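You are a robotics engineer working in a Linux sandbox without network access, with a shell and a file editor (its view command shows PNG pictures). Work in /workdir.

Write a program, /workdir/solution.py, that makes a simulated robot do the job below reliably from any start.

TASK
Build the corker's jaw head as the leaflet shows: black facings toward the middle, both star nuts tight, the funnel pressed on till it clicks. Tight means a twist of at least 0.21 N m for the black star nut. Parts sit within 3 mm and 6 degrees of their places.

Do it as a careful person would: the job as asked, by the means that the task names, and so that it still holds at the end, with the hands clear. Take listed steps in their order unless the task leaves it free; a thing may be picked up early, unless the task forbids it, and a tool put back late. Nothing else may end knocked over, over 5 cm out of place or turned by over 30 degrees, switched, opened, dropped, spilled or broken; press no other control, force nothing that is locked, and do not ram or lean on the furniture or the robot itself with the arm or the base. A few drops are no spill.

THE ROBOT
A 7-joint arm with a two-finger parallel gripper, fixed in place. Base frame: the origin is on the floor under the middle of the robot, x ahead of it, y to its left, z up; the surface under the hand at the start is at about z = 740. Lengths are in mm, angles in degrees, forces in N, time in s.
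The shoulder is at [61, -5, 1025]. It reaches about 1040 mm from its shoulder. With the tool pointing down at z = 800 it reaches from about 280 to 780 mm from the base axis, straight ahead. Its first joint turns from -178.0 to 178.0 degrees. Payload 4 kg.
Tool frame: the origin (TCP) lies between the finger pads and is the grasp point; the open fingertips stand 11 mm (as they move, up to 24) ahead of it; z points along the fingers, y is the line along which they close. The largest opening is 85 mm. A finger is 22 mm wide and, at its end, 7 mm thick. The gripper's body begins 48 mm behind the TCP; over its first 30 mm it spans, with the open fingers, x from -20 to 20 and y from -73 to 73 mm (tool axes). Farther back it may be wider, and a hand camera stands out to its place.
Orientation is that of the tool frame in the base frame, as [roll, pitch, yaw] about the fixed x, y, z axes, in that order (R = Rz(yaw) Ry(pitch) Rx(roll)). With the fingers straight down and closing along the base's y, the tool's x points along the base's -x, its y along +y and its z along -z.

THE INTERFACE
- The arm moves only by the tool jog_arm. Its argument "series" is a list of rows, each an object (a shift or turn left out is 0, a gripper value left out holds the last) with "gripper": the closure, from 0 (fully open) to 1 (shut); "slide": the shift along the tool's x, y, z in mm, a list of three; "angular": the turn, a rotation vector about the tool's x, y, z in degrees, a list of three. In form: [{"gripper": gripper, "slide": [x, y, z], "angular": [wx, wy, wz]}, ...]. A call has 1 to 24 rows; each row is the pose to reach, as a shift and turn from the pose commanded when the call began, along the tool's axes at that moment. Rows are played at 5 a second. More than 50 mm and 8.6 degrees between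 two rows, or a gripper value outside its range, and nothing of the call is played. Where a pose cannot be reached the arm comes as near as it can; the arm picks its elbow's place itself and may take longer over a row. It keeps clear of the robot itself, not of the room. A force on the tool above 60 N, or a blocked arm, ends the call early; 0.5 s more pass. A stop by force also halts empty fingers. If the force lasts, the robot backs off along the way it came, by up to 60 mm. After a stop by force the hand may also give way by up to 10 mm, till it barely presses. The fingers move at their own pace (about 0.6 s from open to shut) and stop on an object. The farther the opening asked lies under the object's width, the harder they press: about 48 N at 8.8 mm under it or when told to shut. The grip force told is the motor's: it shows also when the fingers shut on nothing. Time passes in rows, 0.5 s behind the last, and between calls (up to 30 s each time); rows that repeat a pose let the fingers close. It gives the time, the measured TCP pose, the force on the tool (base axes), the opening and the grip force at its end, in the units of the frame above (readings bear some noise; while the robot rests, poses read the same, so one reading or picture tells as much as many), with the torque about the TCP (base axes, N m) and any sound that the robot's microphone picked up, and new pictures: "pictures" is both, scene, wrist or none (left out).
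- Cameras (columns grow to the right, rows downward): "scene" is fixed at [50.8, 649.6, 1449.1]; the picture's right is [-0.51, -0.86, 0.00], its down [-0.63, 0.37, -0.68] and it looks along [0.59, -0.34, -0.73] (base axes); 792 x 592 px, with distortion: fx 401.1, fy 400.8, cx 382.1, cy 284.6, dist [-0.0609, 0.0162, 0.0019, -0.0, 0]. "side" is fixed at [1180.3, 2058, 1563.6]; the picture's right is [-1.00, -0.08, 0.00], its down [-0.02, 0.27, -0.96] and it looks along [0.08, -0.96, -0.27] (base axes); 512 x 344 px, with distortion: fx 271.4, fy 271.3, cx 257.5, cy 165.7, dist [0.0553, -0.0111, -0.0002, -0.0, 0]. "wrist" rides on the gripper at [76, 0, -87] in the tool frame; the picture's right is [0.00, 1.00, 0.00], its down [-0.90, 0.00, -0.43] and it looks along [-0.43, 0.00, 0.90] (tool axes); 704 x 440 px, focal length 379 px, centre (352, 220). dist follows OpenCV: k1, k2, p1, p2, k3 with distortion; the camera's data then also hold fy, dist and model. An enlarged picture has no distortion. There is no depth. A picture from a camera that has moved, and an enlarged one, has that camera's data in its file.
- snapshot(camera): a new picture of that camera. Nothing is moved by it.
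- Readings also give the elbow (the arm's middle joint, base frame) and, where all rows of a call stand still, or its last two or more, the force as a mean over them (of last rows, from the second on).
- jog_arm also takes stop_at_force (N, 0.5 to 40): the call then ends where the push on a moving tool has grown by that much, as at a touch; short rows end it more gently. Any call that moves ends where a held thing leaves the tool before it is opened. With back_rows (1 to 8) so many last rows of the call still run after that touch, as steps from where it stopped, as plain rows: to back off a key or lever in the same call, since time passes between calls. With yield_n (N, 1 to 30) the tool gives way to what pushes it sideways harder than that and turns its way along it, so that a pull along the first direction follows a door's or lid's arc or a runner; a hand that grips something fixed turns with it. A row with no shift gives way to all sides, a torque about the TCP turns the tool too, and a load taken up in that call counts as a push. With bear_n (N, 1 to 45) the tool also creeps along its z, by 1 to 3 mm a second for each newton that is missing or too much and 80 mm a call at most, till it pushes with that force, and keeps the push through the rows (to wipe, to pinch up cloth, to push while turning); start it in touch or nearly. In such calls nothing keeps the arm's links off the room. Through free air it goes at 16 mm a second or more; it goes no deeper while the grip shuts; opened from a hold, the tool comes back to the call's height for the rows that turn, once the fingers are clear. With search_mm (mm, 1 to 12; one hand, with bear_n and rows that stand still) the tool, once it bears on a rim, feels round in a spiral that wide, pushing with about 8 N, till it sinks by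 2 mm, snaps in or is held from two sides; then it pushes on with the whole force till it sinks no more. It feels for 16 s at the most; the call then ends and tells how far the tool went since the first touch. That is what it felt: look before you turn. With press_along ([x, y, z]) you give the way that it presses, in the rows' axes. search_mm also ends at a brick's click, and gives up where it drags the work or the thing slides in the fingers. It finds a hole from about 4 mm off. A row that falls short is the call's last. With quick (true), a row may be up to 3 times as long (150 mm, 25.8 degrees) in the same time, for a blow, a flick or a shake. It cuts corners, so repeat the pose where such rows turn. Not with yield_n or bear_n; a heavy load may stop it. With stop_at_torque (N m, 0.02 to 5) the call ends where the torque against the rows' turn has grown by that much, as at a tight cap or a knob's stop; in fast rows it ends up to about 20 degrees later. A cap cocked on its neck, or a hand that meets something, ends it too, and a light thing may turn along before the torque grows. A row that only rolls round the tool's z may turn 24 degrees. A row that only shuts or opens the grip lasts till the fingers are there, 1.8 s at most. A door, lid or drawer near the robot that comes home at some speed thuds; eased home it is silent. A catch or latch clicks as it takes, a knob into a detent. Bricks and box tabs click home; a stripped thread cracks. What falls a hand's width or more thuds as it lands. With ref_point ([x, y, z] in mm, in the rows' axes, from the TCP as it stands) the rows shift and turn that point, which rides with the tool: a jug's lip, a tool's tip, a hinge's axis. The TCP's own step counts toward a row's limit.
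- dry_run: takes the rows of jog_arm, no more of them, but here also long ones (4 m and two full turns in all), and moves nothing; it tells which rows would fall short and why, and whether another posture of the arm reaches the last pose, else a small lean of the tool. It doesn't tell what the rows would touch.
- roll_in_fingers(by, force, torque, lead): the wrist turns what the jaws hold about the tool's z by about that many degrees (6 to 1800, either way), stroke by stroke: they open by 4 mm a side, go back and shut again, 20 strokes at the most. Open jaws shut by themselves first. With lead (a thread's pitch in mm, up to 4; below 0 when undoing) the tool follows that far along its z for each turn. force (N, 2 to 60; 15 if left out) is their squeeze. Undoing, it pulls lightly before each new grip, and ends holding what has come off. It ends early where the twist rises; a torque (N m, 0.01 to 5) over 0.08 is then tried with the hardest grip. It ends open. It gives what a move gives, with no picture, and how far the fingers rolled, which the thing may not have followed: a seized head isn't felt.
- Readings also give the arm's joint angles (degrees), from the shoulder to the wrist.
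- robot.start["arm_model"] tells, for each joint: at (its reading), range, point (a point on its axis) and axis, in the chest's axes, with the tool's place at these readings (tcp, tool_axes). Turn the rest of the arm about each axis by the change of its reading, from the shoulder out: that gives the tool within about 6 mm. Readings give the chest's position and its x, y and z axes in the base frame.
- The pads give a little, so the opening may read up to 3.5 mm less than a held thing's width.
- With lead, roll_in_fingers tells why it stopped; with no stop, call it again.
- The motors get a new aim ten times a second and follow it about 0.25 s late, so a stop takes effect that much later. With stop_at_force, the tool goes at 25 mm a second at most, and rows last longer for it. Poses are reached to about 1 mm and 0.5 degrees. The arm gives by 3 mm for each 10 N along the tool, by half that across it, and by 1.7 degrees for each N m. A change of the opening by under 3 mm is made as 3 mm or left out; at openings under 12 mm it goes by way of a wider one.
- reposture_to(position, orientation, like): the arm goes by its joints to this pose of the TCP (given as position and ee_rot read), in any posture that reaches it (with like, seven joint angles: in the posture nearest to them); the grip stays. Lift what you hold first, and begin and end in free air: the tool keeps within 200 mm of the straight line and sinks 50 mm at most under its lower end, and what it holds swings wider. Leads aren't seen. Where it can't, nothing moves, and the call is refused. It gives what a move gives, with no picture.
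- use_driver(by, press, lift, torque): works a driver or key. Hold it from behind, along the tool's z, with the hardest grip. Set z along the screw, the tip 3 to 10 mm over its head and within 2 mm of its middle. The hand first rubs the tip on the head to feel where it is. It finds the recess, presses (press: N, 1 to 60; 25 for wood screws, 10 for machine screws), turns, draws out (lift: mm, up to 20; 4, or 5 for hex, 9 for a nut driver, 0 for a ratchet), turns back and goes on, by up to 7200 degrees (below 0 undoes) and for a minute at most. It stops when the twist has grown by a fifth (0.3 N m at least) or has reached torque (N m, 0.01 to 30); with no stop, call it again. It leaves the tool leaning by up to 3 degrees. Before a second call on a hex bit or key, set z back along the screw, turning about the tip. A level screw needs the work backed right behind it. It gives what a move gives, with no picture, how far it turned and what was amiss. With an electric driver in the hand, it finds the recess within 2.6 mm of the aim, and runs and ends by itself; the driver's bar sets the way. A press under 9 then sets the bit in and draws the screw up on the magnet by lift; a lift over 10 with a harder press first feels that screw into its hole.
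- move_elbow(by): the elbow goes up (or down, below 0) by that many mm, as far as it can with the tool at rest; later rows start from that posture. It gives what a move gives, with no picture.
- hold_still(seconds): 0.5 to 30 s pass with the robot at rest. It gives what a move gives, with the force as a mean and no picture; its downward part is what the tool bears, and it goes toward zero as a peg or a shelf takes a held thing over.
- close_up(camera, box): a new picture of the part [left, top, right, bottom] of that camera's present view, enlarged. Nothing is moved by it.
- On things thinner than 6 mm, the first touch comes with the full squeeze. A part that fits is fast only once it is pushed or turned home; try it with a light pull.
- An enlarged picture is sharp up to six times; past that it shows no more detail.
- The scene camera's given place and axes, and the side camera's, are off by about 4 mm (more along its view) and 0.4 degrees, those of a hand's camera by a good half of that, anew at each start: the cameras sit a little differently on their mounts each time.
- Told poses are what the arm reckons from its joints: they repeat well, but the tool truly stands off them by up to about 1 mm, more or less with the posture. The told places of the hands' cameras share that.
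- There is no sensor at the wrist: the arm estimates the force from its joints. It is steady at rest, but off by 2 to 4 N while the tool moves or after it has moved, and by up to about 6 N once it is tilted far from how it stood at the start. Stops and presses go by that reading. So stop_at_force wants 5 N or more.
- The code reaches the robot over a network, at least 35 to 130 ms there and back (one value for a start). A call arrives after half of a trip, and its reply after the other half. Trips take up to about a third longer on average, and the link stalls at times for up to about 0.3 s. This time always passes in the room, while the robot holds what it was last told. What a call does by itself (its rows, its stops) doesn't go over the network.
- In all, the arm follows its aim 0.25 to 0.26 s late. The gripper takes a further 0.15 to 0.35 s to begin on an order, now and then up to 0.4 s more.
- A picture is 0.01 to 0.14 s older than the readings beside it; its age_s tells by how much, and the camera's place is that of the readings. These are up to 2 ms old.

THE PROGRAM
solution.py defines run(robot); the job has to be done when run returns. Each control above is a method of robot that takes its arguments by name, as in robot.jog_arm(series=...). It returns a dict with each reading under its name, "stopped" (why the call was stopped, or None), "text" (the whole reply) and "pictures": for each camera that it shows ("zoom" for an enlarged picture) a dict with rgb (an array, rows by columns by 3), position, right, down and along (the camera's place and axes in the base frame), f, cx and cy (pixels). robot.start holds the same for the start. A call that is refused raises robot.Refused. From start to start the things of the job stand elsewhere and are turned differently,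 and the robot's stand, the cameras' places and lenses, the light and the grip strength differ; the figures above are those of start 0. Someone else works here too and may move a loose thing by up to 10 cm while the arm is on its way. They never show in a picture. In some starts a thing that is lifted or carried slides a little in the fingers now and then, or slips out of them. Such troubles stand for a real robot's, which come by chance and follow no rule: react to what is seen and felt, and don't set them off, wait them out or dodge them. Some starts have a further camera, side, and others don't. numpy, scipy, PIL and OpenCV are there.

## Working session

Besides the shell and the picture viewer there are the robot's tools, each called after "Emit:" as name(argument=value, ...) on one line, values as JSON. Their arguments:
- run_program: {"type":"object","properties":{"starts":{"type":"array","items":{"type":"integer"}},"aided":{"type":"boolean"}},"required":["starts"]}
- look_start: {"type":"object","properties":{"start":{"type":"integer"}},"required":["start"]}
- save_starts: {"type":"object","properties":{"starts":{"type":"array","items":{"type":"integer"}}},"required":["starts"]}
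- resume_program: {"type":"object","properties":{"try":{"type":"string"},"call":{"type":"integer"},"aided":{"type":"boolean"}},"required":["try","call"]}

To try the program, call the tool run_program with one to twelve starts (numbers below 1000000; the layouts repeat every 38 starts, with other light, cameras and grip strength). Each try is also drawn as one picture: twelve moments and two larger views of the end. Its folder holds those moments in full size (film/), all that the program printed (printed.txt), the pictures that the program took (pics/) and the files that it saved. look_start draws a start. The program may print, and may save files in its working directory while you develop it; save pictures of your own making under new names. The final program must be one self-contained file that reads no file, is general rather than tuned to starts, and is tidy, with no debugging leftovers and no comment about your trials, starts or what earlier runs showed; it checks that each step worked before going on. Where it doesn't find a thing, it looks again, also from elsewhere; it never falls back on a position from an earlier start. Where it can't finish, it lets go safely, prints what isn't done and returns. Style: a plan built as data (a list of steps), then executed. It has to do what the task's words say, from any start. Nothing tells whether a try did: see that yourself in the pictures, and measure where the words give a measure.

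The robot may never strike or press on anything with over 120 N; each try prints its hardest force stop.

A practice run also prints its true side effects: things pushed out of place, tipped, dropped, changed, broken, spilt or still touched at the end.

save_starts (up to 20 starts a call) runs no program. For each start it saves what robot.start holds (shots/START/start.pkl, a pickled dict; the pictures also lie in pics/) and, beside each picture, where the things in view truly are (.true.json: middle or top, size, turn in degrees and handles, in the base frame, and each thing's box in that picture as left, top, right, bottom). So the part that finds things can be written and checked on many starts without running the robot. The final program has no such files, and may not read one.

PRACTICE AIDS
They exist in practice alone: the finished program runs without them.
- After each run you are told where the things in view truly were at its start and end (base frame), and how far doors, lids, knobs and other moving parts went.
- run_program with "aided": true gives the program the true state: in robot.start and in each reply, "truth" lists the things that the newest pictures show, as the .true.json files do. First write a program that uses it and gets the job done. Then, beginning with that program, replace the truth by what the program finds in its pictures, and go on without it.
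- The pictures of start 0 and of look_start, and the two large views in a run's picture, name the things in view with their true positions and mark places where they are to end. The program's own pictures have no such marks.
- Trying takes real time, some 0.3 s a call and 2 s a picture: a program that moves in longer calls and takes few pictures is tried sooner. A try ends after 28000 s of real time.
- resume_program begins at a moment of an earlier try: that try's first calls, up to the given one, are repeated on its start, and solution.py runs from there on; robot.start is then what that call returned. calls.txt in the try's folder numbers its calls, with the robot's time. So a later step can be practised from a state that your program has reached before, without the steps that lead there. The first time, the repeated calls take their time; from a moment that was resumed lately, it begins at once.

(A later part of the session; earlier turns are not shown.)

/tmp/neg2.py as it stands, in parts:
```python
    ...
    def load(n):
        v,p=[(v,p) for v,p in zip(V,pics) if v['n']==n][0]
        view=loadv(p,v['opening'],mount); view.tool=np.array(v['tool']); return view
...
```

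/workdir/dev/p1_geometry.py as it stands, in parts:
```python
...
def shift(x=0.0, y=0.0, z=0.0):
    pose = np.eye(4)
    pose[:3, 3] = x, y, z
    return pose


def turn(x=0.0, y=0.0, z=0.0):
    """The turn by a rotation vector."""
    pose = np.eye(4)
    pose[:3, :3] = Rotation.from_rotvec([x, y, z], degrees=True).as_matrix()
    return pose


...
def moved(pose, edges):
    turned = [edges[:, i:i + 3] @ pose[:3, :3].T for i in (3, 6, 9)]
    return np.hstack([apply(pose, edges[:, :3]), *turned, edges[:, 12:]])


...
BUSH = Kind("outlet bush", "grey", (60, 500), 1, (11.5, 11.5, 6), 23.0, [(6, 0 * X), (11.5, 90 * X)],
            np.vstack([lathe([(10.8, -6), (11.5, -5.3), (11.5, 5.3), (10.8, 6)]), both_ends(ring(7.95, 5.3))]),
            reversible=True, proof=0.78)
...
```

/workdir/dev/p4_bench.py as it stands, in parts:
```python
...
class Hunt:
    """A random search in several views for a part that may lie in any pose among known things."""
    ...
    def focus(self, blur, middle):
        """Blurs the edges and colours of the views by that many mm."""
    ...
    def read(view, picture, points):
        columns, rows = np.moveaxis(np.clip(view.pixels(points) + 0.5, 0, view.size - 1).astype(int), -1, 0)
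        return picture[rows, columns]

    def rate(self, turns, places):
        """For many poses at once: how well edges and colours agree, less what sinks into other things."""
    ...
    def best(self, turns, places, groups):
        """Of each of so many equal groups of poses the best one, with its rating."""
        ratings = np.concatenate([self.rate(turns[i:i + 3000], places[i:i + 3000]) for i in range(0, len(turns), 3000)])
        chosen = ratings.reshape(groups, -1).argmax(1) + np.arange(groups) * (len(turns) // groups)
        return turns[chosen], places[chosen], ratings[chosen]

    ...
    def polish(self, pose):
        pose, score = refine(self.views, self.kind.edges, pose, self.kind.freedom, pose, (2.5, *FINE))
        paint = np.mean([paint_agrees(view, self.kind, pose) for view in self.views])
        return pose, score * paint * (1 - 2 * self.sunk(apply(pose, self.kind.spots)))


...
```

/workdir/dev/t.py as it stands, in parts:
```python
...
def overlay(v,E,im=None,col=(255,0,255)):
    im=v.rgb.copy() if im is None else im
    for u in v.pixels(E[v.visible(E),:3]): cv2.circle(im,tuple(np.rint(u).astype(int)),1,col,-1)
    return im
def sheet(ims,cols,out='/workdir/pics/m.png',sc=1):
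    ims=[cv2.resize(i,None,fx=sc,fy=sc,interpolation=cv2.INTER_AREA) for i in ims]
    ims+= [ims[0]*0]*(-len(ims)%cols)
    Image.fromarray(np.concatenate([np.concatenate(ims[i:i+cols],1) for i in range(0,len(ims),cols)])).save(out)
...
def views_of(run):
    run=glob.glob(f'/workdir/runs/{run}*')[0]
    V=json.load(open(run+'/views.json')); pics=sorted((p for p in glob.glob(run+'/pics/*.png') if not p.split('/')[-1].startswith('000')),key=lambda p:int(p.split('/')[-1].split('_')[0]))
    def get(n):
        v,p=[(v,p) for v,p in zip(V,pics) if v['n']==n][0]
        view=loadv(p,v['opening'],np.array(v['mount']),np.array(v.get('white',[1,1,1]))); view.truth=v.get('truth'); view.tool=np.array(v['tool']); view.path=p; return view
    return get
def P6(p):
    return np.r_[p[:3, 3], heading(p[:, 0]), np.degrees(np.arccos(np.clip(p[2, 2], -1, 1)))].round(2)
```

```bash
cd /workdir/dev && cat p6_job.py; cat x3.py
```

```text
# ---------------------------------------------------------------- the plan

@dataclass(frozen=True, eq=False)
class Step:
    name: str
    kind: Kind
    seat: np.ndarray    # the part's final pose in the housing's frame
    entry: float        # how far over its seat it first meets something
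    depth: float        # how far the fingertips reach down its sides
    offset: float       # where they hold it, along its x
    put: str            # the method of Builder that puts it in
    fasten: str = ""    # the method that then makes it fast


PLAN = [
    Step("outlet bush pressed into the bore", BUSH, shift(z=FLOOR - 6), 12, 5.5, 0, "put_bush", "press_bush"),
    *(Step(f"jaw {k + 1} in the pocket", JAW, turn(z=90 * k) @ shift(22.25, 9.25, FLOOR + 15) @ turn(z=-90),
           30, 12, 9.25, "put_jaw") for k in range(4)),
    *(Step(f"spring {k + 1} in its slot", SPRING, turn(z=90 * k) @ shift(40, 9, FLOOR + 14),
           30, 10.5, 4.5, "put_spring") for k in range(4)),
    Step("cover on the studs", COVER, shift(z=DECK + 4) @ turn(z=90), 16, 7, 0, "put_cover"),
    *(Step(f"star nut {k + 1} tight", NUT, shift(0, y, LID + 8), 8, 11, 0, "put_nut", "tighten_nut")
      for k, y in enumerate((STUD, -STUD))),
    Step("funnel clicked into the cover", FUNNEL, shift(z=LID + 10), 7, 12, 0, "put_funnel", "snap_funnel"),
]

TRIES = 9
TIGHT = 0.21            # N m
# Where a part is tried, one place after the other, when it lands on a rim.
AROUND = np.array([(0, 0)] * 2 + [apply(turn(z=angle), radius * Y)[:2] for radius, angles in (
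    (0.7, (0, 180, 90, 270)), (1.2, (0, 180, 60, 240, 120, 300))) for angle in angles])


# ---------------------------------------------------------------- building

class Builder:
    """Carries out the steps of the plan."""

    def __init__(self, robot):
        self.arm = Arm(robot)
        self.bench = Bench(self.arm)
        self.picker = Picker(self.arm, self.bench)

    # ---- measuring

    def seat(self, step):
        return self.bench.housing @ step.seat

    def zoom(self, point, size):
        view = self.arm.zoom(point, size)
        view.blockers = [(thing.pose, np.array(thing.kind.half) - 0.5) for thing in self.bench.seated_things()]
        return view

    def sight(self, step):
        """Carries the part over its seat and measures it in the fingers, and the housing under it."""
        arm, bench, kind = self.arm, self.bench, step.kind
        goal = self.picker.seat_tool(step, arm.held.pose)
        clear = bench.housing[2, 3] + LID + 28 + kind.half[2] - self.seat(step)[2, 3]
        arm.travel(shift(z=step.entry + 7) @ goal, goal[2, 3] + clear)
        expected = arm.tool @ arm.held.pose
        view = self.zoom(expected[:3, 3] - 10 * Z, 200 if kind is COVER else 110)
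        part = self.in_fingers(view, kind, expected)
        arm.held.pose = inv(arm.tool) @ part
        view.blockers.append((part, np.array(kind.half) + 0.5))
        bench.housing, _ = refine([view], HOUSING_EDGES, bench.housing, (1.5, 1.5, 0, 0, 0, 0.5))

    def in_fingers(self, view, kind, expected):
        """The held part's pose. It keeps its height and lean unless the picture shows that it has slid."""
        tool, yaw = view.tool, 1 if kind.period else 0
        slid, score = refine([view], kind.edges, expected, (3, 1, 2, 0.5, 2, yaw), tool)
        if score < 0.8:
            poses = [tool @ nudged(inv(tool) @ expected, np.array([0, 0, z, 0, lean, 0]))
                     for z in (0, 4, 8) for lean in range(-24, 25, 6)]
            other, better = fit_part(view, kind, poses, 10, (4, 2, 4, 0.5, 6, yaw), tool)
            if better > score + 0.1:
                slid, score = other, better
        if score < FAIR_FIT - 0.1:
            raise Trouble(f"the {kind.name} is not seen well in the fingers")
        if abs(slid[2, 3] - expected[2, 3]) > 2.5 or norm(turn_of(slid @ inv(expected))) > 3:
            return slid
        return refine([view], kind.edges, shift(*(slid - expected)[:2, 3]) @ expected, (3, 1, 0, 0, 0, yaw), tool)[0]

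    def well_held(self, step):
        """Whether the part still sits in the fingers so that they clear its neighbours."""
        pose, kind = self.arm.held.pose, step.kind
        depth = tip_reach(kind.width) - pose[2, 3] + kind.half[2]
        upright = pose[2, 2] < -np.cos(np.radians(5))
        return upright and abs(abs(pose[0, 3]) - step.offset) < 4 and -6 < depth - step.depth < 2.5

    def seated(self, step, over=0.0, yaw=None):
        """Whether a picture, from here or with the hand at that yaw, shows the part on its seat or just over it."""
        arm, kind, seat = self.arm, step.kind, self.seat(step)
        z = seat[2, 3] + kind.half[2] + 55
        if yaw is not None or apart(arm.aim, seat) > 15:
            arm.travel(shift(*seat[:2, 3], z + 15) @ fingers_down(yaw or 0), z + 50)
        arm.rise(z)
        view = arm.zoom(seat[:3, 3], 200 if kind is COVER else 100)
        top = kind.edges[kind.edges[:, 2] > kind.half[2] - 1.5]
        poses = turnings(kind, shift(z=over / 2) @ seat, None if kind is NUT else (0,))
        pose, score = refine([view], top, sweep(view, top, poses, 2.5)[0], (3, 3, 3 + over, 0, 0, 3))
        rise, middle = pose[2, 3] - seat[2, 3], apply(pose, kind.half[2] * Z)
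        place = view.on_level(view.pixels(middle), middle[2] - rise + np.clip(rise, 0, over))
        square = kind is NUT or norm(turn_of(inv(seat) @ pose)) < 5
        near = norm(place[:2] - seat[:2, 3]) < 2.8 + over / 4 and -6.5 < rise < 5.5 + over
        return near and square and score * paint_agrees(view, kind, pose) > kind.proof

    def off(self, step):
        """How far the held part stands off its seat, in the seat's axes."""
        return apply(inv(self.seat(step)), (self.arm.tool @ self.arm.held.pose)[:3, 3])

    # ---- putting parts in

    def aim(self, step, x, y, z):
        """The tool's pose that holds the part this far off its seat, in the seat's axes."""
        seat = self.seat(step)
        return seat @ shift(x, y, z) @ inv(seat) @ self.picker.seat_tool(step, self.arm.held.pose)

    def enter(self, step, rim, aims, force=6.0, depth=2.0):
        """Taps the part down at one aim after the other until it is that deep under the rim's height."""
        for x, y in aims:
            self.arm.go(self.aim(step, x, y, rim + 2.5))
            self.arm.feel(self.aim(step, x, y, rim - depth - 0.35 * force), force, stride=1.2)
            if self.off(step)[2] < rim - depth:
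                return
            self.arm.rise(self.arm.aim[2, 3] + 2.5)
        raise Trouble(f"the {step.kind.name} does not find its way in")

    def bed(self, step, x=0.0, y=0.0):
        """Slides the entered part down onto its seat and lets go."""
        if self.arm.feel(self.aim(step, x, y, -0.7), 18) > 4:
            raise Trouble(f"the {step.kind.name} sticks on its way down")
        self.arm.open_to(step.kind.width + 5)

    def pass_jaws(self, step, x, y):
        self.arm.go(self.aim(step, x, y, step.entry + 2))
        if self.arm.feel(self.aim(step, x, y, 2.5 - FLOOR), 7) > 3:
            raise Trouble(f"the {step.kind.name} lands on a jaw")

    def put_bush(self, step):
        self.arm.go(self.aim(step, 0, 0, step.entry + 2.5))
        self.arm.feel(self.aim(step, 0, 0, step.depth + 1), 6, stride=1.2)
        for force in (12, 25):
            if self.off(step)[2] > step.entry - 3.5:
                self.arm.bear(force, search_mm=2)
        if self.off(step)[2] > step.entry - 2:
            raise Trouble("the outlet bush does not enter the bore")
        self.arm.open_to(step.kind.width + 6)

    def put_jaw(self, step):
        """A jaw passes its neighbours with room to spare, closes up to them and slides down along them."""
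        others = [apply(inv(self.seat(step)), self.seat(other)[:3, 3]) for other in self.bench.built
                  if other.kind is JAW]
        ahead = any(x > 20 and y > -30 for x, y, _ in others)
        beside = any(x < 0 and y < -20 for x, y, _ in others)
        self.pass_jaws(step, -2 if ahead else 1.5, 2 if beside else -1.5)
        self.enter(step, -FLOOR, [(0.4 + more if ahead else 1.5 + more, -0.4 - more if beside else -1.5 - more)
                                  for more in (0, 0.5, 1, 1.5)])
        self.arm.go(self.aim(step, -0.3, 0.3, 10))
        self.bed(step, -0.3, 0.3)

    def put_spring(self, step):
        self.pass_jaws(step, 2, 0)
        self.enter(step, -FLOOR, AROUND * [0.6, 1] - [0.4, 0])
        self.bed(step)

    def put_cover(self, step):
        self.enter(step, step.entry, AROUND, force=8, depth=3)
        if self.arm.feel(self.aim(step, 0, 0, -0.7), 8) > 1.7:
            self.arm.bear(15, search_mm=2)
        self.bed(step)

    def put_nut(self, step):
        """Sets the nut on its stud and runs it on by two turns."""
        self.arm.go(self.aim(step, 0, 0, step.entry + 2))
        if self.arm.feel(self.aim(step, 0, 0, 0), 6, stride=1.2) < 2:
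            raise Trouble("the star nut does not meet its stud")
        self.arm.roll(by=720, force=15, torque=0.3, lead=1.25)

    def put_funnel(self, step):
        self.arm.heard = ""
        self.enter(step, step.entry, AROUND, depth=3)
        self.arm.feel(self.aim(step, 0, 0, -2), 8)
        self.arm.open_to(step.kind.width + 10)

    # ---- making parts fast

    def touch(self, step, opening):
        """Lays the fingertips on the part's top and returns how far that stands over its seated height."""
        arm = self.arm
        top = apply(self.seat(step), step.kind.half[2] * Z)
        goal = shift(*top + tip_reach(opening) * Z) @ fingers_down(yaw_of(arm.aim))
        arm.rise(goal[2, 3] + 14)
        arm.open_to(opening)
        arm.go(shift(z=14) @ goal)
        return arm.feel(shift(z=-2.5) @ goal, 6) - 2.5

    def press(self, force):
        """Presses on from a touch and returns how far the fingers sank."""
        before = self.arm.tool[2, 3]
        return before - self.arm.bear(force, rows=10)["position"][2]

    def press_bush(self, step):
        height = self.touch(step, 0) - self.press(44)
        self.arm.rise(self.arm.aim[2, 3] + 30)
        self.arm.open_to(40)
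        if height > 1.5:
            raise Trouble("the outlet bush stands proud of the floor")

    def stroke(self, start):
        """Turns the hand by 72 degrees in stages and returns the mean of the four greatest twists."""
        twists = []
        for angle in range(6, 73, 6):
            self.arm.play([start @ turn(z=angle)] * 2)
            twists.append(self.arm.reading["ft_torque"][2])
        return np.mean(sorted(twists)[-4:])

    def tighten_nut(self, step):
        """Runs the nut down, then wrenches it with the hardest grip and measures the twist that it holds."""
        arm, kind = self.arm, step.kind
        grip = apply(self.seat(step), (kind.half[2] - step.depth + tip_reach(kind.width)) * Z)
        start = shift(*grip) @ fingers_down(40)
        if norm(arm.aim[:3, 3] - grip) > 12:
            arm.open_to(kind.width + 14)
            arm.go(shift(z=25) @ start)
            arm.feel(shift(z=2) @ start, 10)
        if not any(arm.roll(by=1800, force=15, torque=0.3, lead=1.25)["stopped"] for _ in range(5)):
            raise Trouble("the star nut turns without getting tight")
        arm.open_to(kind.width + 14)
        arm.go(start)
        idle = self.stroke(start)
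        arm.go(start)
        arm.open_to(0)
        twist = self.stroke(start) - idle
        arm.open_to(kind.width + 14)
        if twist < TIGHT + 0.05:
            raise Trouble("the star nut is not tight")
        height = self.touch(step, 0)
        arm.rise(arm.aim[2, 3] + 30)
        arm.open_to(44)
        if height > 2:
            raise Trouble("the star nut is stuck over the cover")

    def snap_funnel(self, step):
        arm = self.arm
        if "snap" not in arm.heard:
            self.touch(step, 41)
            for force in (28, 45):
                if "snap" not in arm.heard:
                    self.press(force)
            if "snap" not in arm.heard:
                arm.play([shift(z=-0.3 * force) @ arm.aim for force in (15, 30, 40, 46, 50, 53, 53)])
                arm.ease()
            arm.open_to(60)
        if "snap" not in arm.heard:
            raise Trouble("the funnel does not click")

    # ---- steps and their repair

    def prepare(self, _):
        self.bench.find_housing()
        self.bench.calibrate()
        self.bench.survey()

    def back_off(self):
        self.arm.ease()
        self.arm.rise(max(self.arm.aim[2, 3] + 30, self.bench.table + 125))

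    def review(self):
        """Jaws that have been pushed off their seats count as loose parts again."""
        for step in [step for step in self.bench.built if step.kind is JAW]:
            if not self.seated(step):
                self.bench.built.remove(step)
                self.bench.hunt(JAW, self.seat(step)[:3, 3])

    def regroup(self, step, attempt):
        """After a trouble: finds out where the part is, and returns whether that is its seat."""
        arm, bench = self.arm, self.bench
        if arm.held and attempt % 2 == 0:
            self.picker.set_down()
            if step.kind is JAW:
                self.review()
        if arm.held or arm.let_go_at is None or not bench.missing([step.kind]):
            return False
        if norm(arm.let_go_at[:2] - self.seat(step)[:2, 3]) < 25:
            if all(self.seated(step, 8 * bool(step.fasten), yaw) for yaw in (0, 90)):
                return True
        bench.find_again(step.kind, arm.let_go_at)
        return False

    def build(self, step, attempt):
        arm = self.arm
        if attempt == 0 or not self.regroup(step, attempt):
            if not arm.held:
                self.picker.fetch(step)
            self.sight(step)
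            if not self.well_held(step):
                self.back_off()
                self.picker.set_down()
                raise Trouble(f"the {step.kind.name} slid in the fingers")
            getattr(self, step.put)(step)
        if step.fasten:
            getattr(self, step.fasten)(step)
        if not self.seated(step):
            raise Trouble(f"the {step.kind.name} is not seen on its seat")

    def persist(self, action):
        """Calls action(attempt) until it ends without a trouble."""
        for attempt in range(TRIES):
            try:
                if attempt:
                    self.back_off()
                return action(attempt)
            except Trouble as trouble:
                last = trouble
        raise GiveUp(last)

    def carry_out(self, plan):
        self.persist(self.prepare)
        for _ in range(2 * len(plan)):
            if not self.undone(plan):
                return
            step, self.arm.let_go_at = self.undone(plan)[0], None
            self.persist(partial(self.build, step))
            self.bench.built.append(step)
        raise GiveUp("the jaws do not stay on their seats")

    def undone(self, plan):
        return [step for step in plan if step not in self.bench.built]

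    def withdraw(self, _):
        """Sets down what is still held and takes the hand well clear."""
        self.back_off()
        if self.arm.held:
            self.picker.set_down()
        self.bench.visit(480, 0, 260, 0)


def run(robot):
    builder = Builder(robot)
    try:
        builder.carry_out(PLAN)
    except GiveUp as reason:
        left = ", ".join(step.name for step in builder.undone(PLAN))
        print(f"Stopped because {reason}. Not done: {left}.")
    try:
        builder.persist(builder.withdraw)
    except GiveUp as reason:
        print(f"The hand is not clear because {reason}.")

# practice only: lets parts go on the way, to exercise the recovery
_sight = Builder.sight
_rng = []
def sight(self, step):
    arm, bench = self.arm, self.bench
    if not _rng: _rng.append(np.random.default_rng(int(arm.robot.start['pictures']['wrist']['rgb'].sum()))); _rng.append(set())
    rng, seen = _rng
    if step not in seen and (seen.add(step) or rng.random() < {JAW: 0.2, SPRING: 0.2, NUT: 0.4}.get(step.kind, 0.5)):
        goal = self.picker.seat_tool(step, arm.held.pose)
        z = goal[2, 3] + bench.housing[2, 3] + LID + 28 + step.kind.half[2] - self.seat(step)[2, 3]
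        arm.rise(z)
        path = arm.path(arm.raised(goal, z), 40)[:24]
        k = int(rng.integers(len(path) // 3, len(path) + 1))
        rows = [inv(arm.aim) @ p for p in (path + path[-1:] * 3)[:k + 3]][-24:]
        series = [{"gripper": arm.closure if i < len(rows) - 4 else max(0, arm.closure - 0.25), "slide": r[:3, 3].tolist(), "angular": turn_of(r).tolist()} for i, r in enumerate(rows)]
        arm.call(arm.robot.jog_arm, series=series); arm.aim = arm.tool
        arm.forget_part()
        raise Trouble(f'DROP {step.kind.name} at {apply(inv(bench.housing), arm.let_go_at).round()[:2]}')
    _sight(self, step)
Builder.sight = sight
```

```bash
cd /workdir/dev && cat p2_view.py p3_arm.py
```

```text
# ---------------------------------------------------------------- pictures

class View:
    """A picture of the hand camera, with the tool's pose and opening when it was taken."""

    def __init__(self, picture, tool, opening, mount, white):
        self.rgb, self.tool, self.opening, self.white = picture["rgb"], tool, opening, white
        self.size = np.array(self.rgb.shape[1::-1])
        self.f, self.centre = picture["f"], np.array([picture["cx"], picture["cy"]]) - 0.5
        self.told = shift(*picture["position"])
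        axes = np.stack([picture["right"], picture["down"], picture["along"]], 1)
        self.told[:3, :3] = Rotation.from_matrix(axes).as_matrix()
        self.blockers = []              # (pose, half size) of boxes that hide what lies behind them
        self.remount(mount)

    def remount(self, mount):
        """Corrects the told camera pose by the error of the camera's mount."""
        self.camera = self.told @ mount
        self.eye = self.camera[:3, 3]

    def pixels(self, points):
        local = (np.asarray(points, float) - self.eye) @ self.camera[:3, :3]
        return self.centre + self.f * local[..., :2] / np.maximum(local[..., 2:], 1.0)

    def on_level(self, pixels, z):
        flat = (np.asarray(pixels, float) - self.centre) / self.f
        rays = np.concatenate([flat, np.ones_like(flat[..., :1])], -1) @ self.camera[:3, :3].T
        return self.eye + rays * (z - self.eye[2]) / np.minimum(rays[..., 2:], -0.05)

    def scale(self, point):
        """Pixels for each mm at that point."""
        return self.f / max((point - self.eye) @ self.camera[:3, 2], 1.0)

    def shows(self, points, border=4):
        """Which points lie in the picture and are hidden neither by the fingers nor by a blocker."""
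        pixels, to_tool = self.pixels(points), inv(self.tool)
        inside = ((pixels > border) & (pixels < self.size - 1 - border)).all(1)
        fingers = hand_boxes(self.opening)[:8] + np.array([[[-1, -0.5, -1], [1, 0.5, 1]]])
        for local, boxes in [(to_tool, fingers)] + [(inv(pose), np.array([[-half, half]]))
                                                    for pose, half in self.blockers]:
            inside &= ~crosses(apply(local, self.eye), apply(local, points), boxes)
        return inside

    def facing(self, edges):
        """The placed edges that the camera can see."""
        toward = self.eye - edges[:, :3]
        first, second = (toward * edges[:, 6:9]).sum(1) > 0, (toward * edges[:, 9:12]).sum(1) > 0
        return np.where(edges[:, 12] > 0, first != second, first | second)

    def visible(self, edges):
        keep = self.facing(edges)
        keep[keep] = self.shows(edges[keep, :3])
        return keep

    def trace(self, edges):
        """Pixels of placed edges, and their directions in the picture."""
        pixels = self.pixels(edges[:, :3])
        along = self.pixels(edges[:, :3] + 0.1 * edges[:, 3:6]) - pixels
        return pixels, along / np.maximum(norm(along, axis=1, keepdims=True), 1e-9)

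    @cached_property
    def tone(self):
        return np.log(cv2.GaussianBlur(self.rgb.astype(np.float32), (0, 0), 0.8) + 12)

    @cached_property
    def smooth(self):
        return cv2.GaussianBlur(self.rgb.astype(np.float32), (0, 0), 1.0) + 4

    @cached_property
    def paints(self):
        """Masks of the picture's colours, judged against the table's."""
        red, green, blue = np.moveaxis(self.smooth / self.white, 2, 0)
        masks = {"red": (red > 1.9 * green) & (red > 1.9 * blue),
                 "yellow": (green > 1.45 * blue) & (red > 1.8 * blue) & (red < 1.9 * green),
                 "green": (green > 1.1 * red) & (2 * green > 1.13 * (red + blue))}
        grey = ~(masks["red"] | masks["yellow"] | masks["green"])
        return {**masks, "grey": grey, "black": grey & (green < 0.85)}

    @cached_property
    def table(self):
        """Mask of the table: the largest stretch of the picture without edges."""
        tone = cv2.GaussianBlur(self.tone, (0, 0), 0.9)
        slope = np.sqrt((cv2.Sobel(tone, cv2.CV_32F, 1, 0) ** 2 + cv2.Sobel(tone, cv2.CV_32F, 0, 1) ** 2).mean(2)) / 8
        edges = cv2.morphologyEx((slope > max(0.02, 3.3 * np.median(slope))).astype(np.uint8),
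                                 cv2.MORPH_CLOSE, np.ones((3, 3)))
        _, labels, stats, _ = cv2.connectedComponentsWithStats(1 - edges, connectivity=4)
        return labels == 1 + np.argmax(stats[1:, cv2.CC_STAT_AREA])

    def table_colour(self):
        return np.median(self.smooth[self.table], axis=0)

    def share(self, mask, points):
        """The share of the points in sight that fall on the mask."""
        columns, rows = np.rint(self.pixels(points[self.shows(points)])).astype(int).T
        return mask[rows, columns].mean() if len(rows) else 0.0

    def edge_field(self, shrink):
        """Edge strength and doubled edge angle as a complex picture, shrunk by that factor."""
        tone = cv2.resize(self.tone, None, fx=shrink, fy=shrink, interpolation=cv2.INTER_AREA)
        slope = (cv2.Sobel(tone, cv2.CV_32F, 1, 0) + 1j * cv2.Sobel(tone, cv2.CV_32F, 0, 1)) / 8
        return (slope ** 2).mean(2) / ((abs(slope) ** 2).mean(2) + 0.04 ** 2)

    def snap_to_edges(self, edges, reach):
        """For placed edges, the picture's edge within reach pixels: its pixel, normal and strength."""
        pixels, along = self.trace(edges)
        normal = along[:, ::-1] * [-1, 1]
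        steps = np.arange(-reach - 7.5, reach + 7.6, 0.5)
        profile = 0
        for aside in (-2, -1, 0, 1, 2):
            spots = (pixels + aside * along)[:, None] + normal[:, None] * steps[:, None]
            profile = profile + cv2.remap(self.tone, spots.astype(np.float32), None, cv2.INTER_CUBIC,
                                          borderMode=cv2.BORDER_REPLICATE) / 5
        slope, steps = norm(profile[:, 2:] - profile[:, :-2], axis=2), steps[2:-2]
        before, here, after = slope[:, :-2], slope[:, 1:-1], slope[:, 2:]
        peaks = np.where((here >= before) & (here >= after) & (abs(steps) < reach + 0.6), here, 0)
        best = np.argmax(np.sqrt(peaks) * np.exp(-0.5 * (steps / reach) ** 2), axis=1)
        before, here, after, peak = (v[np.arange(len(best)), best] for v in (before, here, after, peaks))
        offset = steps[best] + 0.25 * np.clip((before - after) / np.minimum(before - 2 * here + after, -1e-9), -1, 1)
        grain = np.percentile(slope, 35, axis=1)
        return pixels + normal * offset[:, None], normal, peak - 2 * grain

    def match(self, edges):
        """The share of the placed edges that the picture bears out."""
        expected = self.facing(edges).sum()
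        edges = edges[self.visible(edges)]
        if len(edges) < 12:
            return 0.0
        slack = max(0.9, 0.4 * self.scale(edges[:, :3].mean(0)))
        found, _, strength = self.snap_to_edges(edges, slack + 1)
        close = norm(found - self.pixels(edges[:, :3]), axis=1) < slack
        return np.sum(close * np.clip(strength / WEAK_EDGE - 1, 0, 1)) / max(len(edges), 0.4 * expected)


WEAK_EDGE = 0.012
FINE = (1.6, 0.8, 0.5)


def sweep(view, model, poses, reach):
    """The poses, each slid on its level by up to reach mm to where it fits best, best first."""
    middle = poses[0][:3, 3]
    shrink = min(1.0, 1.6 / view.scale(middle))
    field = view.edge_field(shrink)
    span = int(np.ceil(reach * view.scale(middle) * shrink))
    field = np.pad(field, span + 1)
    slides = grid(np.arange(-span, span + 1), np.arange(-span, span + 1))
    ranked = []
    for pose in poses:
        edges = moved(pose, model)
        edges = edges[view.visible(edges)]
        if len(edges) < 12:
            continue
        pixels, along = view.trace(edges[::1 + len(edges) // 130])
        cells = np.rint((pixels + 0.5) * shrink - 0.5).astype(int) + span + 1
        seen = field[cells[:, 1] + slides[:, 1:], cells[:, 0] + slides[:, :1]]
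        scores = -(seen @ (along[:, 0] - 1j * along[:, 1]) ** 2).real / (len(cells) + 10)
        best = np.argmax(scores)
        place = view.on_level(view.pixels(pose[:3, 3]) + slides[best] / shrink, pose[2, 3])
        ranked.append((scores[best], shift(*(place - pose[:3, 3])) @ pose))
    return [pose for _, pose in sorted(ranked, key=lambda pair: -pair[0])]


def solve(views, model, arrange, doubt, reaches):
    """Fits numbers, near zero within doubt, so that the model meets the edges in all views.

    arrange(numbers, view) gives the model's pose for that view; reaches are the search widths in mm.
    """
    doubt = np.array(doubt, float)
    free = doubt > 0
    numbers = np.zeros(len(doubt))

    def misfit(values):
        numbers[free] = values
        errors = [((view.pixels(apply(arrange(numbers, view), points)) - found) * normal).sum(1) / slack
                  for view, points, found, normal, slack in pairs]
        errors = np.concatenate(errors)
        return np.r_[np.sign(errors) * np.sqrt(np.log1p(errors ** 2)), 2 * values / doubt[free]]

    for reach in reaches:
        pairs = []
        for view in views:
            edges = moved(arrange(numbers, view), model)
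            keep = view.visible(edges)
            if keep.sum() >= 12:
                width = max(2.0, reach * view.scale(edges[keep, :3].mean(0)))
                found, normal, strength = view.snap_to_edges(edges[keep], width)
                good = strength > 1.5 * WEAK_EDGE
                pairs.append((view, model[keep, :3][good], found[good], normal[good], max(0.6, width / 4)))
        if pairs:
            numbers[free] = least_squares(misfit, numbers[free], max_nfev=15).x
    return numbers


def refine(views, model, pose, doubt, axes=np.eye(4), reaches=FINE):
    """The model's pose fitted to the views, and how well it matches. doubt is meant in the given axes."""
    local = inv(axes) @ pose
    numbers = solve(views, model, lambda step, view: axes @ nudged(local, step), doubt, reaches)
    pose = axes @ nudged(local, numbers)
    return pose, np.mean([view.match(moved(pose, model)) for view in views])


def patches(view, z, others=None):
    """(colour, place at height z, area in mm2) of the patches that stand out from the table.

    others is a mask of further pixels to be reported, under the colour "any".
    """
    view.white = view.table_colour()
    scale, green = view.scale(view.on_level(view.centre, z)), view.smooth[..., 1]
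    span = 2 * int(9 * scale) + 1
    light = cv2.resize(cv2.medianBlur(cv2.resize(view.rgb[..., 1], None, fx=0.25, fy=0.25), span), tuple(view.size))
    masks = {colour: view.paints[colour] for colour in ("red", "yellow", "green")}
    masks["dark"] = view.paints["grey"] & (green < 0.72 * light) & (green < 0.62 * cv2.dilate(green, np.ones((span, span))))
    if others is not None:
        masks["any"] = others
    off_table = cv2.distanceTransform((~view.table).astype(np.uint8), cv2.DIST_L2, 3) / scale
    broad = cv2.morphologyEx(view.table.astype(np.uint8), cv2.MORPH_OPEN, np.ones((25, 25)))
    border = cv2.convexHull(cv2.findNonZero(broad if broad.any() else view.table.astype(np.uint8)))
    found = []
    for colour, mask in masks.items():
        mask = cv2.morphologyEx(mask.astype(np.uint8), cv2.MORPH_OPEN, np.ones((2 * int(2 * scale) + 1,) * 2))
        count, labels, stats, middles = cv2.connectedComponentsWithStats(mask)
        for label in range(1, count):
            place = view.on_level(middles[label], z)
            inward = cv2.pointPolygonTest(border, tuple(middles[label]), True) / scale
            within = inward > 8 or colour not in ("dark", "any")
            if within and off_table[labels == label].min() < (30 if colour == "dark" else 18):
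                found.append((colour, place, stats[label, cv2.CC_STAT_AREA] / view.scale(place) ** 2))
    return found


# ---------------------------------------------------------------- the arm

FULL_OPENING = 85.3
SHOULDER = 61 + 1025j           # outward and upward, as a complex number
UPPER_ARM, FOREARM, HAND_LENGTH = 420.0, 314.0, 310.0
CAMERA = shift(76, 0, -87) @ turn(y=-25.4) @ turn(z=90)


@dataclass(eq=False)
class Thing:
    kind: Kind
    pose: np.ndarray
    views: tuple = ()       # for a part that lies askew or on the housing: the views that it was found in

    def box(self):
        return self.pose, np.array(self.kind.half, float)

    def span(self):
        """Its lowest and highest z."""
        heights = apply(self.pose, self.kind.edges[:, :3])[:, 2]
        return heights.min(), heights.max()


class Arm:
    """Moves the tool to poses in the base frame and takes pictures with the hand camera."""

    def __init__(self, robot):
        self.robot, self.reading = robot, robot.start
        self.aim = self.tool            # the commanded pose, as far as it is known
        self.closure = 0.0
        self.held = None                # the Thing in the fingers, its pose in the tool's frame
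        self.let_go_at = None           # where the last part left the fingers
        self.heard = ""                 # sounds since this was last cleared
        self.mount = np.eye(4)          # error of the camera's mount
        self.white = np.ones(3)         # the table's colour in its pictures

    @property
    def tool(self):
        pose = shift(*self.reading["position"])
        pose[:3, :3] = Rotation.from_euler("xyz", self.reading["ee_rot"], degrees=True).as_matrix()
        return pose

    @property
    def opening(self):
        return self.reading["width"]

    @property
    def spin(self):
        return self.spin_of(self.aim, self.reading["joint angles"][6])

    @staticmethod
    def spin_of(pose, near=0.0):
        """How far the camera is turned from facing outward; the last joint follows this angle."""
        spin = near + wrap(yaw_of(pose) - heading(pose[:, 3]) - near)
        return spin if abs(spin) < 190 else wrap(spin)

    @staticmethod
    def reaches(pose):
        """Whether the arm gets there with its elbow up and its wrist neither straight nor folded."""
        wrist = apply(pose, -HAND_LENGTH * Z)
        radius = norm(wrist[:2])
        span = radius + 1j * wrist[2] - SHOULDER
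        if abs(span) > UPPER_ARM + FOREARM - 7 or radius < (270 if pose[2, 2] < -0.98 else 380):
            return False
        droop = np.arccos((abs(span) ** 2 + FOREARM ** 2 - UPPER_ARM ** 2) / (2 * abs(span) * FOREARM))
        fingers = pose[:2, 2] @ wrist[:2] / radius + 1j * pose[2, 2]
        bent = fingers * np.exp(1j * (droop - np.angle(span)))
        return bent.real > -0.3 and bent.imag < -0.2

    def raised(self, pose, z):
        """The pose at that height, or as far up toward it as the arm reaches."""
        heights = np.arange(z, pose[2, 3], -4.0)
        return next((at_height(pose, z) for z in heights if self.reaches(at_height(pose, z))), pose)

    def call(self, control, **arguments):
        try:
            self.reading = control(**arguments)
        except self.robot.Refused as refusal:
            raise Trouble(f"the robot refused a move: {refusal}")
        self.heard += str(self.reading.get("heard", ""))

    def play(self, poses, **options):
        """Goes through the poses in one call and returns why it stopped short, if it did."""
        start, rows = self.aim, [inv(self.aim) @ pose for pose in poses]
        series = [{"gripper": self.closure, "slide": row[:3, 3].tolist(), "angular": turn_of(row).tolist()}
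                  for row in rows]
        self.call(self.robot.jog_arm, series=series, **options)
        stopped, self.aim = self.reading["stopped"], poses[-1]
        if stopped:
            way = poses[-1][:3, 3] - start[:3, 3]
            self.aim = self.tool
            if norm(way) > 0.1 and "row's line" in stopped:
                share = (self.tool[:3, 3] - start[:3, 3]) @ way / (way @ way)
                self.aim = shift(*(share - 1) * way) @ poses[-1]
        if self.held and ("left the tool" in str(stopped) or self.reading["gripper_force"] < 4):
            name = self.held.kind.name
            self.forget_part()
            raise Trouble(f"the {name} slipped out of the fingers")
        return stopped

    def forget_part(self):
        if self.held:
            self.let_go_at, self.held = (self.tool @ self.held.pose)[:3, 3], None

    def path(self, goal, stride):
        """Poses up to the goal, swinging round the base so that the last joint stays in range."""
        spins = self.spin, self.spin_of(goal, self.spin)
        bearings = [heading(pose[:, 3]) for pose in (self.aim, goal)]
        radii = [norm(pose[:2, 3]) for pose in (self.aim, goal)]
        leans = [turn(z=-spin - bearing) @ pose for spin, bearing, pose in zip(spins, bearings, (self.aim, goal))]
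        change = turn_of(inv(leans[0]) @ leans[1])
        length = norm([radii[1] - radii[0], np.radians(bearings[1] - bearings[0]) * max(radii),
                       goal[2, 3] - self.aim[2, 3]])
        angle = norm([spins[1] + bearings[1] - spins[0] - bearings[0], norm(change)])
        count = int(max(1, np.ceil(length / stride), np.ceil(angle / 8.0)))
        poses = []
        for share in np.arange(1, count + 1) / count:
            spin, bearing, radius, z = (a + share * (b - a) for a, b in
                                        (spins, bearings, radii, (self.aim[2, 3], goal[2, 3])))
            pose = turn(z=spin + bearing) @ leans[0] @ turn(*share * change)
            pose[:3, 3] = apply(turn(z=bearing), (radius, 0, z))
            poses.append(pose)
        return poses

    def move(self, goal, stride=40.0, **options):
        """Goes to the pose and returns why it stopped short, if it did."""
        path = self.path(goal, stride)
        for first in range(0, len(path), 24):
            stopped = self.play(path[first:first + 24], **options)
            if stopped:
                return stopped
        self.learn()
        return None

    def learn(self):
        """After a free move the tool stands near the commanded pose, which so becomes better known."""
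        error = np.r_[self.tool[:3, 3] - self.aim[:3, 3], turn_of(self.tool @ inv(self.aim))]
        self.aim = nudged(self.aim, error * np.where(abs(error) > [1.2] * 3 + [0.7] * 3, 0.8, 0.25))

    def go(self, goal, stride=40.0, slack=6.0):
        """A move through free air that has to arrive."""
        for _ in range(2):
            stopped = self.move(goal, stride)
            if stopped and "left the tool" not in stopped:
                raise Trouble(f"the move was {stopped}")
            if norm(self.tool[:3, 3] - goal[:3, 3]) < slack / 2:
                return
        if norm(self.tool[:3, 3] - goal[:3, 3]) > slack:
            raise Trouble("the arm fell short of its goal")

    def rise(self, z):
        goal = self.raised(self.aim, z)
        if goal[2, 3] > self.aim[2, 3] + 2:
            self.go(goal, stride=25, slack=25)

    @property
    def flipped(self):
        """Whether the shoulder or the wrist has flipped over, so that joints would run into their limits."""
        _, shoulder, upper_arm, _, forearm, wrist, _ = self.reading["joint angles"]
        return min(shoulder, wrist) < 0 or max(abs(upper_arm), abs(forearm)) > 110

    def unflip(self):
        """Takes the arm to its plain posture, high over the table, by one of the ways that it accepts."""
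        self.rise(NOMINAL_TABLE + 240)
        bearing = heading(self.aim[:, 3])
        for radius, spin in product((520, 440, 600), (0, 90, -90)):
            place = apply(turn(z=bearing), (radius, 0, NOMINAL_TABLE + 310))
            with suppress(self.robot.Refused):
                self.reading = self.robot.reposture_to(position=place.tolist(), orientation=[180, 0, bearing + spin],
                                                       like=[bearing, 22, 0, 78, 0, 80, spin])
                self.aim = self.tool
                return

    def travel(self, goal, z):
        """Up to at least that height, across, and down to the goal. Where need be, the hand turns upright."""
        self.rise(z)
        if self.flipped:
            self.unflip()
        over = self.raised(goal, z)
        if not all(map(self.reaches, self.path(over, 40)[:-1])):
            for pose in (self.aim, goal):
                place = apply(turn(z=heading(pose[:, 3])), (np.clip(norm(pose[:2, 3]), 480, 680), 0, 0))
                self.go(shift(*place[:2], max(z, self.aim[2, 3])) @ fingers_down(yaw_of(pose)), slack=40)
        if over[2, 3] > goal[2, 3] + 2:
            self.go(over, slack=40)
        self.go(goal)

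    def feel(self, goal, force=7.0, stride=2.5):
        """Creeps down toward the goal until it meets that force, and returns by how much it stayed short."""
        self.move(goal, stride, stop_at_force=force)
        return self.tool[2, 3] - goal[2, 3]

    def bear(self, force, rows=5, **options):
        """Pushes along the fingers with that force, eases off again and returns the reading under load."""
        self.play([self.aim] * rows, bear_n=force, **options)
        loaded = self.reading
        self.ease()
        return loaded

    def ease(self):
        """Draws the commanded pose back until the tool barely presses."""
        for _ in range(5):
            push = self.reading["force"][2]
            if push < 3:
                break
            self.aim = self.tool
            self.play([shift(z=0.35 * push) @ self.aim])
        self.aim = self.tool

    def roll(self, **options):
        self.forget_part()
        self.call(self.robot.roll_in_fingers, **options)
        self.aim, self.closure = self.tool, 1 - self.opening / FULL_OPENING
        return self.reading

    def open_to(self, opening):
        """Opens or shuts the fingers; a part that they held is let go."""
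        self.forget_part()
        self.closure = float(np.clip(1 - opening / FULL_OPENING, 0, 1))
        self.play([self.aim])

    def view_of(self, reading, name):
        self.reading = {**self.reading, **{key: reading[key] for key in ("position", "ee_rot", "width")
                                           if key in reading}}
        return View(reading["pictures"][name], self.tool, self.opening, self.mount, self.white)

    def look(self):
        return self.view_of(self.robot.snapshot(camera="wrist"), "wrist")

    def zoom(self, point, size):
        """An enlarged picture of about size mm round that point."""
        wide = self.robot.start["pictures"]["wrist"]
        frame = np.array(wide["rgb"].shape[1::-1])
        local = apply(inv(self.tool @ CAMERA), point)
        half = np.clip(wide["f"] * size / local[2] / frame[1], 1 / 6, 1) * frame / 2
        middle = np.clip([wide["cx"], wide["cy"]] + wide["f"] * local[:2] / local[2], half, frame - half)
        box = [int(value) for value in np.r_[middle - half, middle + half]]
        return self.view_of(self.robot.close_up(camera="wrist", box=box), "zoom")
```

```bash
cd /workdir/dev && cat t.py; cat dbg.py; ls ../runs/034_start90 | head -30; cat mkres.py
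```

```text
import sys,json,glob,time,os
sys.path.insert(0,'/workdir/dev')
from PIL import Image
exec(''.join(open(f'/workdir/dev/{n}').read() for n in ('p1_geometry.py','p2_view.py')))
np.set_printoptions(precision=2,suppress=True,linewidth=170)
CAM=np.eye(4); CAM[:3,:3]=np.array([[0,1,0],[-0.9032,0,-0.4293],[-0.4293,0,0.9032]]).T; CAM[:3,3]=[76.3,0,-86.6]
def loadv(path,opening=85.,mount=np.eye(4),white=np.ones(3)):
    c=json.load(open(path[:-4]+'.json')); c['rgb']=np.array(Image.open(path).convert('RGB'))
    v=View(c,np.eye(4),opening,mount,white); v.tool=v.told@inv(CAM); return v
def overlay(v,E,im=None,col=(255,0,255)):
    im=v.rgb.copy() if im is None else im
    for u in v.pixels(E[v.visible(E),:3]): cv2.circle(im,tuple(np.rint(u).astype(int)),1,col,-1)
    return im
def sheet(ims,cols,out='/workdir/pics/m.png',sc=1):
    ims=[cv2.resize(i,None,fx=sc,fy=sc,interpolation=cv2.INTER_AREA) for i in ims]
    ims+= [ims[0]*0]*(-len(ims)%cols)
    Image.fromarray(np.concatenate([np.concatenate(ims[i:i+cols],1) for i in range(0,len(ims),cols)])).save(out)
NAME={'outlet bush':BUSH,'brass corker jaw':JAW,'red jaw spring':SPRING,'jaw cover':COVER,'black star nut':NUT,'cork guide funnel':FUNNEL}
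exec(open('/workdir/dev/p3_arm.py').read()); exec(open('/workdir/dev/p4_bench.py').read())
KN={k.name:k for k in KINDS}
def views_of(run):
    run=glob.glob(f'/workdir/runs/{run}*')[0]
    V=json.load(open(run+'/views.json')); pics=sorted((p for p in glob.glob(run+'/pics/*.png') if not p.split('/')[-1].startswith('000')),key=lambda p:int(p.split('/')[-1].split('_')[0]))
    def get(n):
        v,p=[(v,p) for v,p in zip(V,pics) if v['n']==n][0]
        view=loadv(p,v['opening'],np.array(v['mount']),np.array(v.get('white',[1,1,1]))); view.truth=v.get('truth'); view.tool=np.array(v['tool']); view.path=p; return view
    return get
def P6(p):
    return np.r_[p[:3, 3], heading(p[:, 0]), np.degrees(np.arccos(np.clip(p[2, 2], -1, 1)))].round(2)

# ======================= development only =======================
import json as _json, time as _time
np.set_printoptions(precision=2, suppress=True, linewidth=200)
_log = open('log.txt', 'w', buffering=1)
def _f(x):
    if isinstance(x, np.ndarray) and x.shape == (4, 4): return str(P6(x))
    if isinstance(x, (np.ndarray, float, np.floating)): return str(np.round(x, 2))
    if isinstance(x, (Kind, Step)): return x.name
    if isinstance(x, Thing): return x.kind.name + _f(x.pose)
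    if isinstance(x, Grasp): return f'G{_f(x.tool)} w{x.width} o{x.opening:.0f} {x.final}'
    if isinstance(x, View): return f'v{x.n}'
    if isinstance(x, (tuple, list)): return ' '.join(map(_f, x))
    return str(x)
def L(*a): print(*map(_f, a), file=_log)
def P6(p):
    return np.r_[p[:3, 3], heading(p[:, 0]), np.degrees(np.arccos(np.clip(p[2, 2], -1, 1)))].round(1)
class _Spy:
    def __init__(s, robot): s._r = robot; s.start = robot.start; s.Refused = robot.Refused; s.n = 0; s.pic = 0
    def __getattr__(s, name):
        def call(**kw):
            r = getattr(s._r, name)(**kw); s.n += 1
            if name in ('snapshot', 'close_up'):
                s.pic += 1; s.truth = r.get('truth', []); return r
            extra = [l for l in r['text'].split('\n') if not l.startswith(('time', 'position', 'ee_rot', 'force:', 'ft_t', 'width', 'gripper_f', 'joint', 'elbow', 'chest', 'mean force')) and 'stops so far' not in l]
            o = {k: v for k, v in kw.items() if k != 'series'}
            L('   .', s.n, name[:4], len(kw.get('series', [])), str(o or ''), str(r['position']), str(r['ee_rot']), 'F', str(r['force']), 'T', r['ft_torque'][2], 'w', r['width'], r['gripper_force'], 't', int(r['time']), 'q', str([int(q) for q in r['joint angles']]), ' | '.join(e[:120] for e in extra))
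            return r
        return call
_views = []
_view_of = Arm.view_of
def view_of(self, reading, name):
    v = _view_of(self, reading, name); v.n = self.robot.n
    _views.append(dict(n=v.n, name=name, tool=v.tool.tolist(), opening=v.opening, mount=self.mount.tolist(), white=self.white.tolist(),
                       truth=[[t['name'], *t['centre'], t['yaw'], t['tilt']] for t in reading.get('truth', [])]))
    _json.dump(_views, open('views.json', 'w')); return v
Arm.view_of = view_of
_fit_part = fit_part
def fit_part(view, kind, *a):
    r = _fit_part(view, kind, *a); L('  fit', view, kind, r); return r
_refine = refine
_loud = [0]
def refine(views, model, pose, *a, **k):
    r = _refine(views, model, pose, *a, **k)
    if model is HOUSING_EDGES: L('  housing', views[0], (r[0] - pose)[:3, 3], r[1])
    elif _loud[0]: _loud[0] -= 1; L('  ref', views[0], (r[0] - pose)[:3, 3], turn_of(r[0] @ inv(pose)), r[1])
    return r
def _trace(cls, name, after=lambda self, r, *a: r, loud=0):
    old = getattr(cls, name)
    def new(self, *a, **k):
        _loud[0] = loud
        r = old(self, *a, **k); L('  ' + name, after(self, r, *a)); return r
    setattr(cls, name, new)
_trace(Bench, 'calibrate', lambda s, r: (s.housing, s.arm.mount[:3, 3], turn_of(s.arm.mount)))
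_trace(Picker, 'plan_grasp'); _trace(Picker, 'setting_place')
_trace(Builder, 'in_fingers', lambda s, r, v, k, e: ((inv(v.tool) @ r - inv(v.tool) @ e)[:3, 3], turn_of(inv(v.tool) @ r @ inv(e) @ v.tool)), 1)
_trace(Builder, 'seated', loud=1)
for _n in ('off', 'touch', 'press', 'stroke', 'regroup'): _trace(Builder, _n)
_hunt = Hunt.run
def hunt_run(self, region):
    t = _time.process_time(); r = _hunt(self, region); L('  hunt', self.kind, self.views, r, round(_time.process_time() - t))
    import pickle
    pickle.dump(dict(kind=self.kind.name, views=[v.n for v in self.views], boxes=self.boxes, twins=self.twins, region=region, result=r), open(f'hunt{self.views[0].n}.pkl', 'wb'))
    return r
Hunt.run = hunt_run
_hinit = Hunt.__init__
def hinit(self, views, kind, boxes, twins): _hinit(self, views, kind, boxes, twins); self.twins = twins
Hunt.__init__ = hinit
_build = Builder.build
def build(self, step, attempt):
    L('STEP', step.name, attempt)
    _build(self, step, attempt)
Builder.build = build
def _trouble(self, *a):
    Exception.__init__(self, *a); L('TROUBLE', _spy[0].n, *a); print(_spy[0].n, *a)
Trouble.__init__ = _trouble
_spy = []
_run = run
def run(robot):
    t = _time.process_time(); s = _Spy(robot); _spy[:] = [s]; _run(s); L('END pics', s.pic, 'cpu', _time.process_time() - t)
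calls.txt
film
film.png
hunt1107.pkl
hunt1185.pkl
hunt266.pkl
hunt278.pkl
hunt353.pkl
hunt366.pkl
hunt380.pkl
hunt392.pkl
hunt484.pkl
hunt496.pkl
hunt556.pkl
hunt570.pkl
hunt582.pkl
hunt701.pkl
hunt707.pkl
hunt758.pkl
hunt80.pkl
hunt864.pkl
hunt92.pkl
log.txt
pics
printed.txt
solution.py
views.json
"""mkres.py RUN:CALL ... -> x5.py, which resumes the step that was under way at that call (practice only)."""
import sys,re,json,glob,numpy as np
cases=[]
for a in sys.argv[1:]:
    run,call=a.split(':'); call=int(call); d=f'/workdir/runs/{run}'
    T=open(d+'/log.txt').read(); i=T.index(f'   . {call} '); line=T[i:T.index('\n',i)]
    pos=eval(re.findall(r'\[[^\]]*\]',line.split('} ')[-1])[0])
    h=[float(x) for x in re.search(r'calibrate \[([^\]]*)\]',T).group(1).split()]
    v=[v for v in json.load(open(d+'/views.json')) if v['n']<=call][-1]
    step=re.findall(r'STEP (.*) \d+\n',T[:i])[-1]
    f=json.load(open(sorted(glob.glob(d+'/pics/00[1-9]_wrist.json'))[0]))
    cases.append(dict(pos=pos,h=h,mount=v['mount'],white=v['white'],step=step,rest=next(([*x[1:5]] for w in json.load(open(d+'/views.json')) for x in w['truth'] if x[0]=='plate rest'),None),f=[f['f'],f['cx'],f['cy']]))
open('/workdir/dev/x5.py','w').write(f'''
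CASES={cases!r}
def _run(robot):
    c=min(CASES,key=lambda c:norm(np.subtract(c['pos'],robot.start['position'])))
    robot.start=dict(robot.start,pictures=dict(wrist=dict(rgb=np.zeros((440,704,3)),f=c['f'][0],cx=c['f'][1],cy=c['f'][2])))
    b=Builder(robot); arm,bench=b.arm,b.bench
    arm.mount,arm.white,arm.closure=np.array(c['mount']),np.array(c['white']),1-arm.opening/FULL_OPENING
    bench.housing=shift(*c['h'][:3])@turn(z=c['h'][3]); bench.table=c['h'][2]+TABLE
    k=[s.name for s in PLAN].index(c['step']); bench.built=PLAN[:k]; arm.let_go_at=np.array(c['pos'])-20*Z
    b.back_off()
    if c['rest']: bench.cover_rest=[(shift(*c['rest'][:2],bench.table+5)@turn(z=c['rest'][3]),np.array([64.,36,5]))]
    for st in STATIONS[:6]:
        bench.visit(*st); bench.update(False)
    bench.things=[t for t in bench.things if t.kind is not PLAN[k].kind or norm(t.pose[:2,3]-c['pos'][:2])>150]
    try: b.persist(lambda n: b.build(PLAN[k],n+1)); print('DONE')
    except GiveUp as e: print('GAVE UP',e)
''')
```

```bash
cd /workdir/dev && cat > /tmp/hb.py <<'E'
import pickle,sys
exec(open('/workdir/dev/t.py').read())
ims=[]
for run,n in (('034_start90',80),('034_start91',107),('034_start92',71)):
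    d=pickle.load(open(f'/workdir/runs/{run}/hunt{n}.pkl','rb')); g=views_of(run); vs=[g(i) for i in d['views']]
    tr=[t for v in vs for t in v.truth if t[0]=='outlet bush']
    print(run,tr[:1],P6(d['result'][0]),d['result'][1])
    H=Hunt(vs,BUSH,d['boxes'],d['twins'])
    if tr:
        t=tr[0]; best=None
        for az in range(0,360,30) if t[5]>3 else [0]:
            p=shift(*t[1:4])@turn(z=az)@turn(x=t[5])
            q,s=H.polish(p)
            if best is None or s>best[1]: best=q,s
        print(' true polish',P6(best[0]),best[1])
        H.focus(2.5,best[0][:3,3]); print(' rate true',H.rate(best[0][None,:3,:3],best[0][None,:3,3]),'rate found',H.rate(d['result'][0][None,:3,:3],d['result'][0][None,:3,3]))
    for v in vs:
        im=overlay(v,moved(d['result'][0],BUSH.edges)); ims.append(im)
sheet(ims,3,sc=0.8)
E
python3 /tmp/hb.py
```

```text
034_start90 [['outlet bush', 607.0, 229.0, 781.0, -32.0, 0]] [679.61 116.55 768.08  58.35  89.32] 0.266295462846756
 true polish [607.21 228.94 781.83  -0.01   3.66] 0.7778544425964355
 rate true [1.51] rate found [1.17]
034_start91 [['outlet bush', 620.0, 50.0, 762.0, -85.0, 23]] [ 619.66  126.06  790.69 -120.65   32.48] 0.22068966428438824
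 true polish [619.32  52.31 761.07   0.11  18.66] 0.5353567600250244
 rate true [1.55] rate found [0.57]
034_start92 [['outlet bush', 594.0, 108.0, 781.0, -100.0, 0]] [621.2  -26.4  790.53  -7.94  33.61] 0.1600911219914754
 true polish [593.24 107.73 780.99   0.03   2.82] 0.7662835121154785
 rate true [1.47] rate found [0.34]
```

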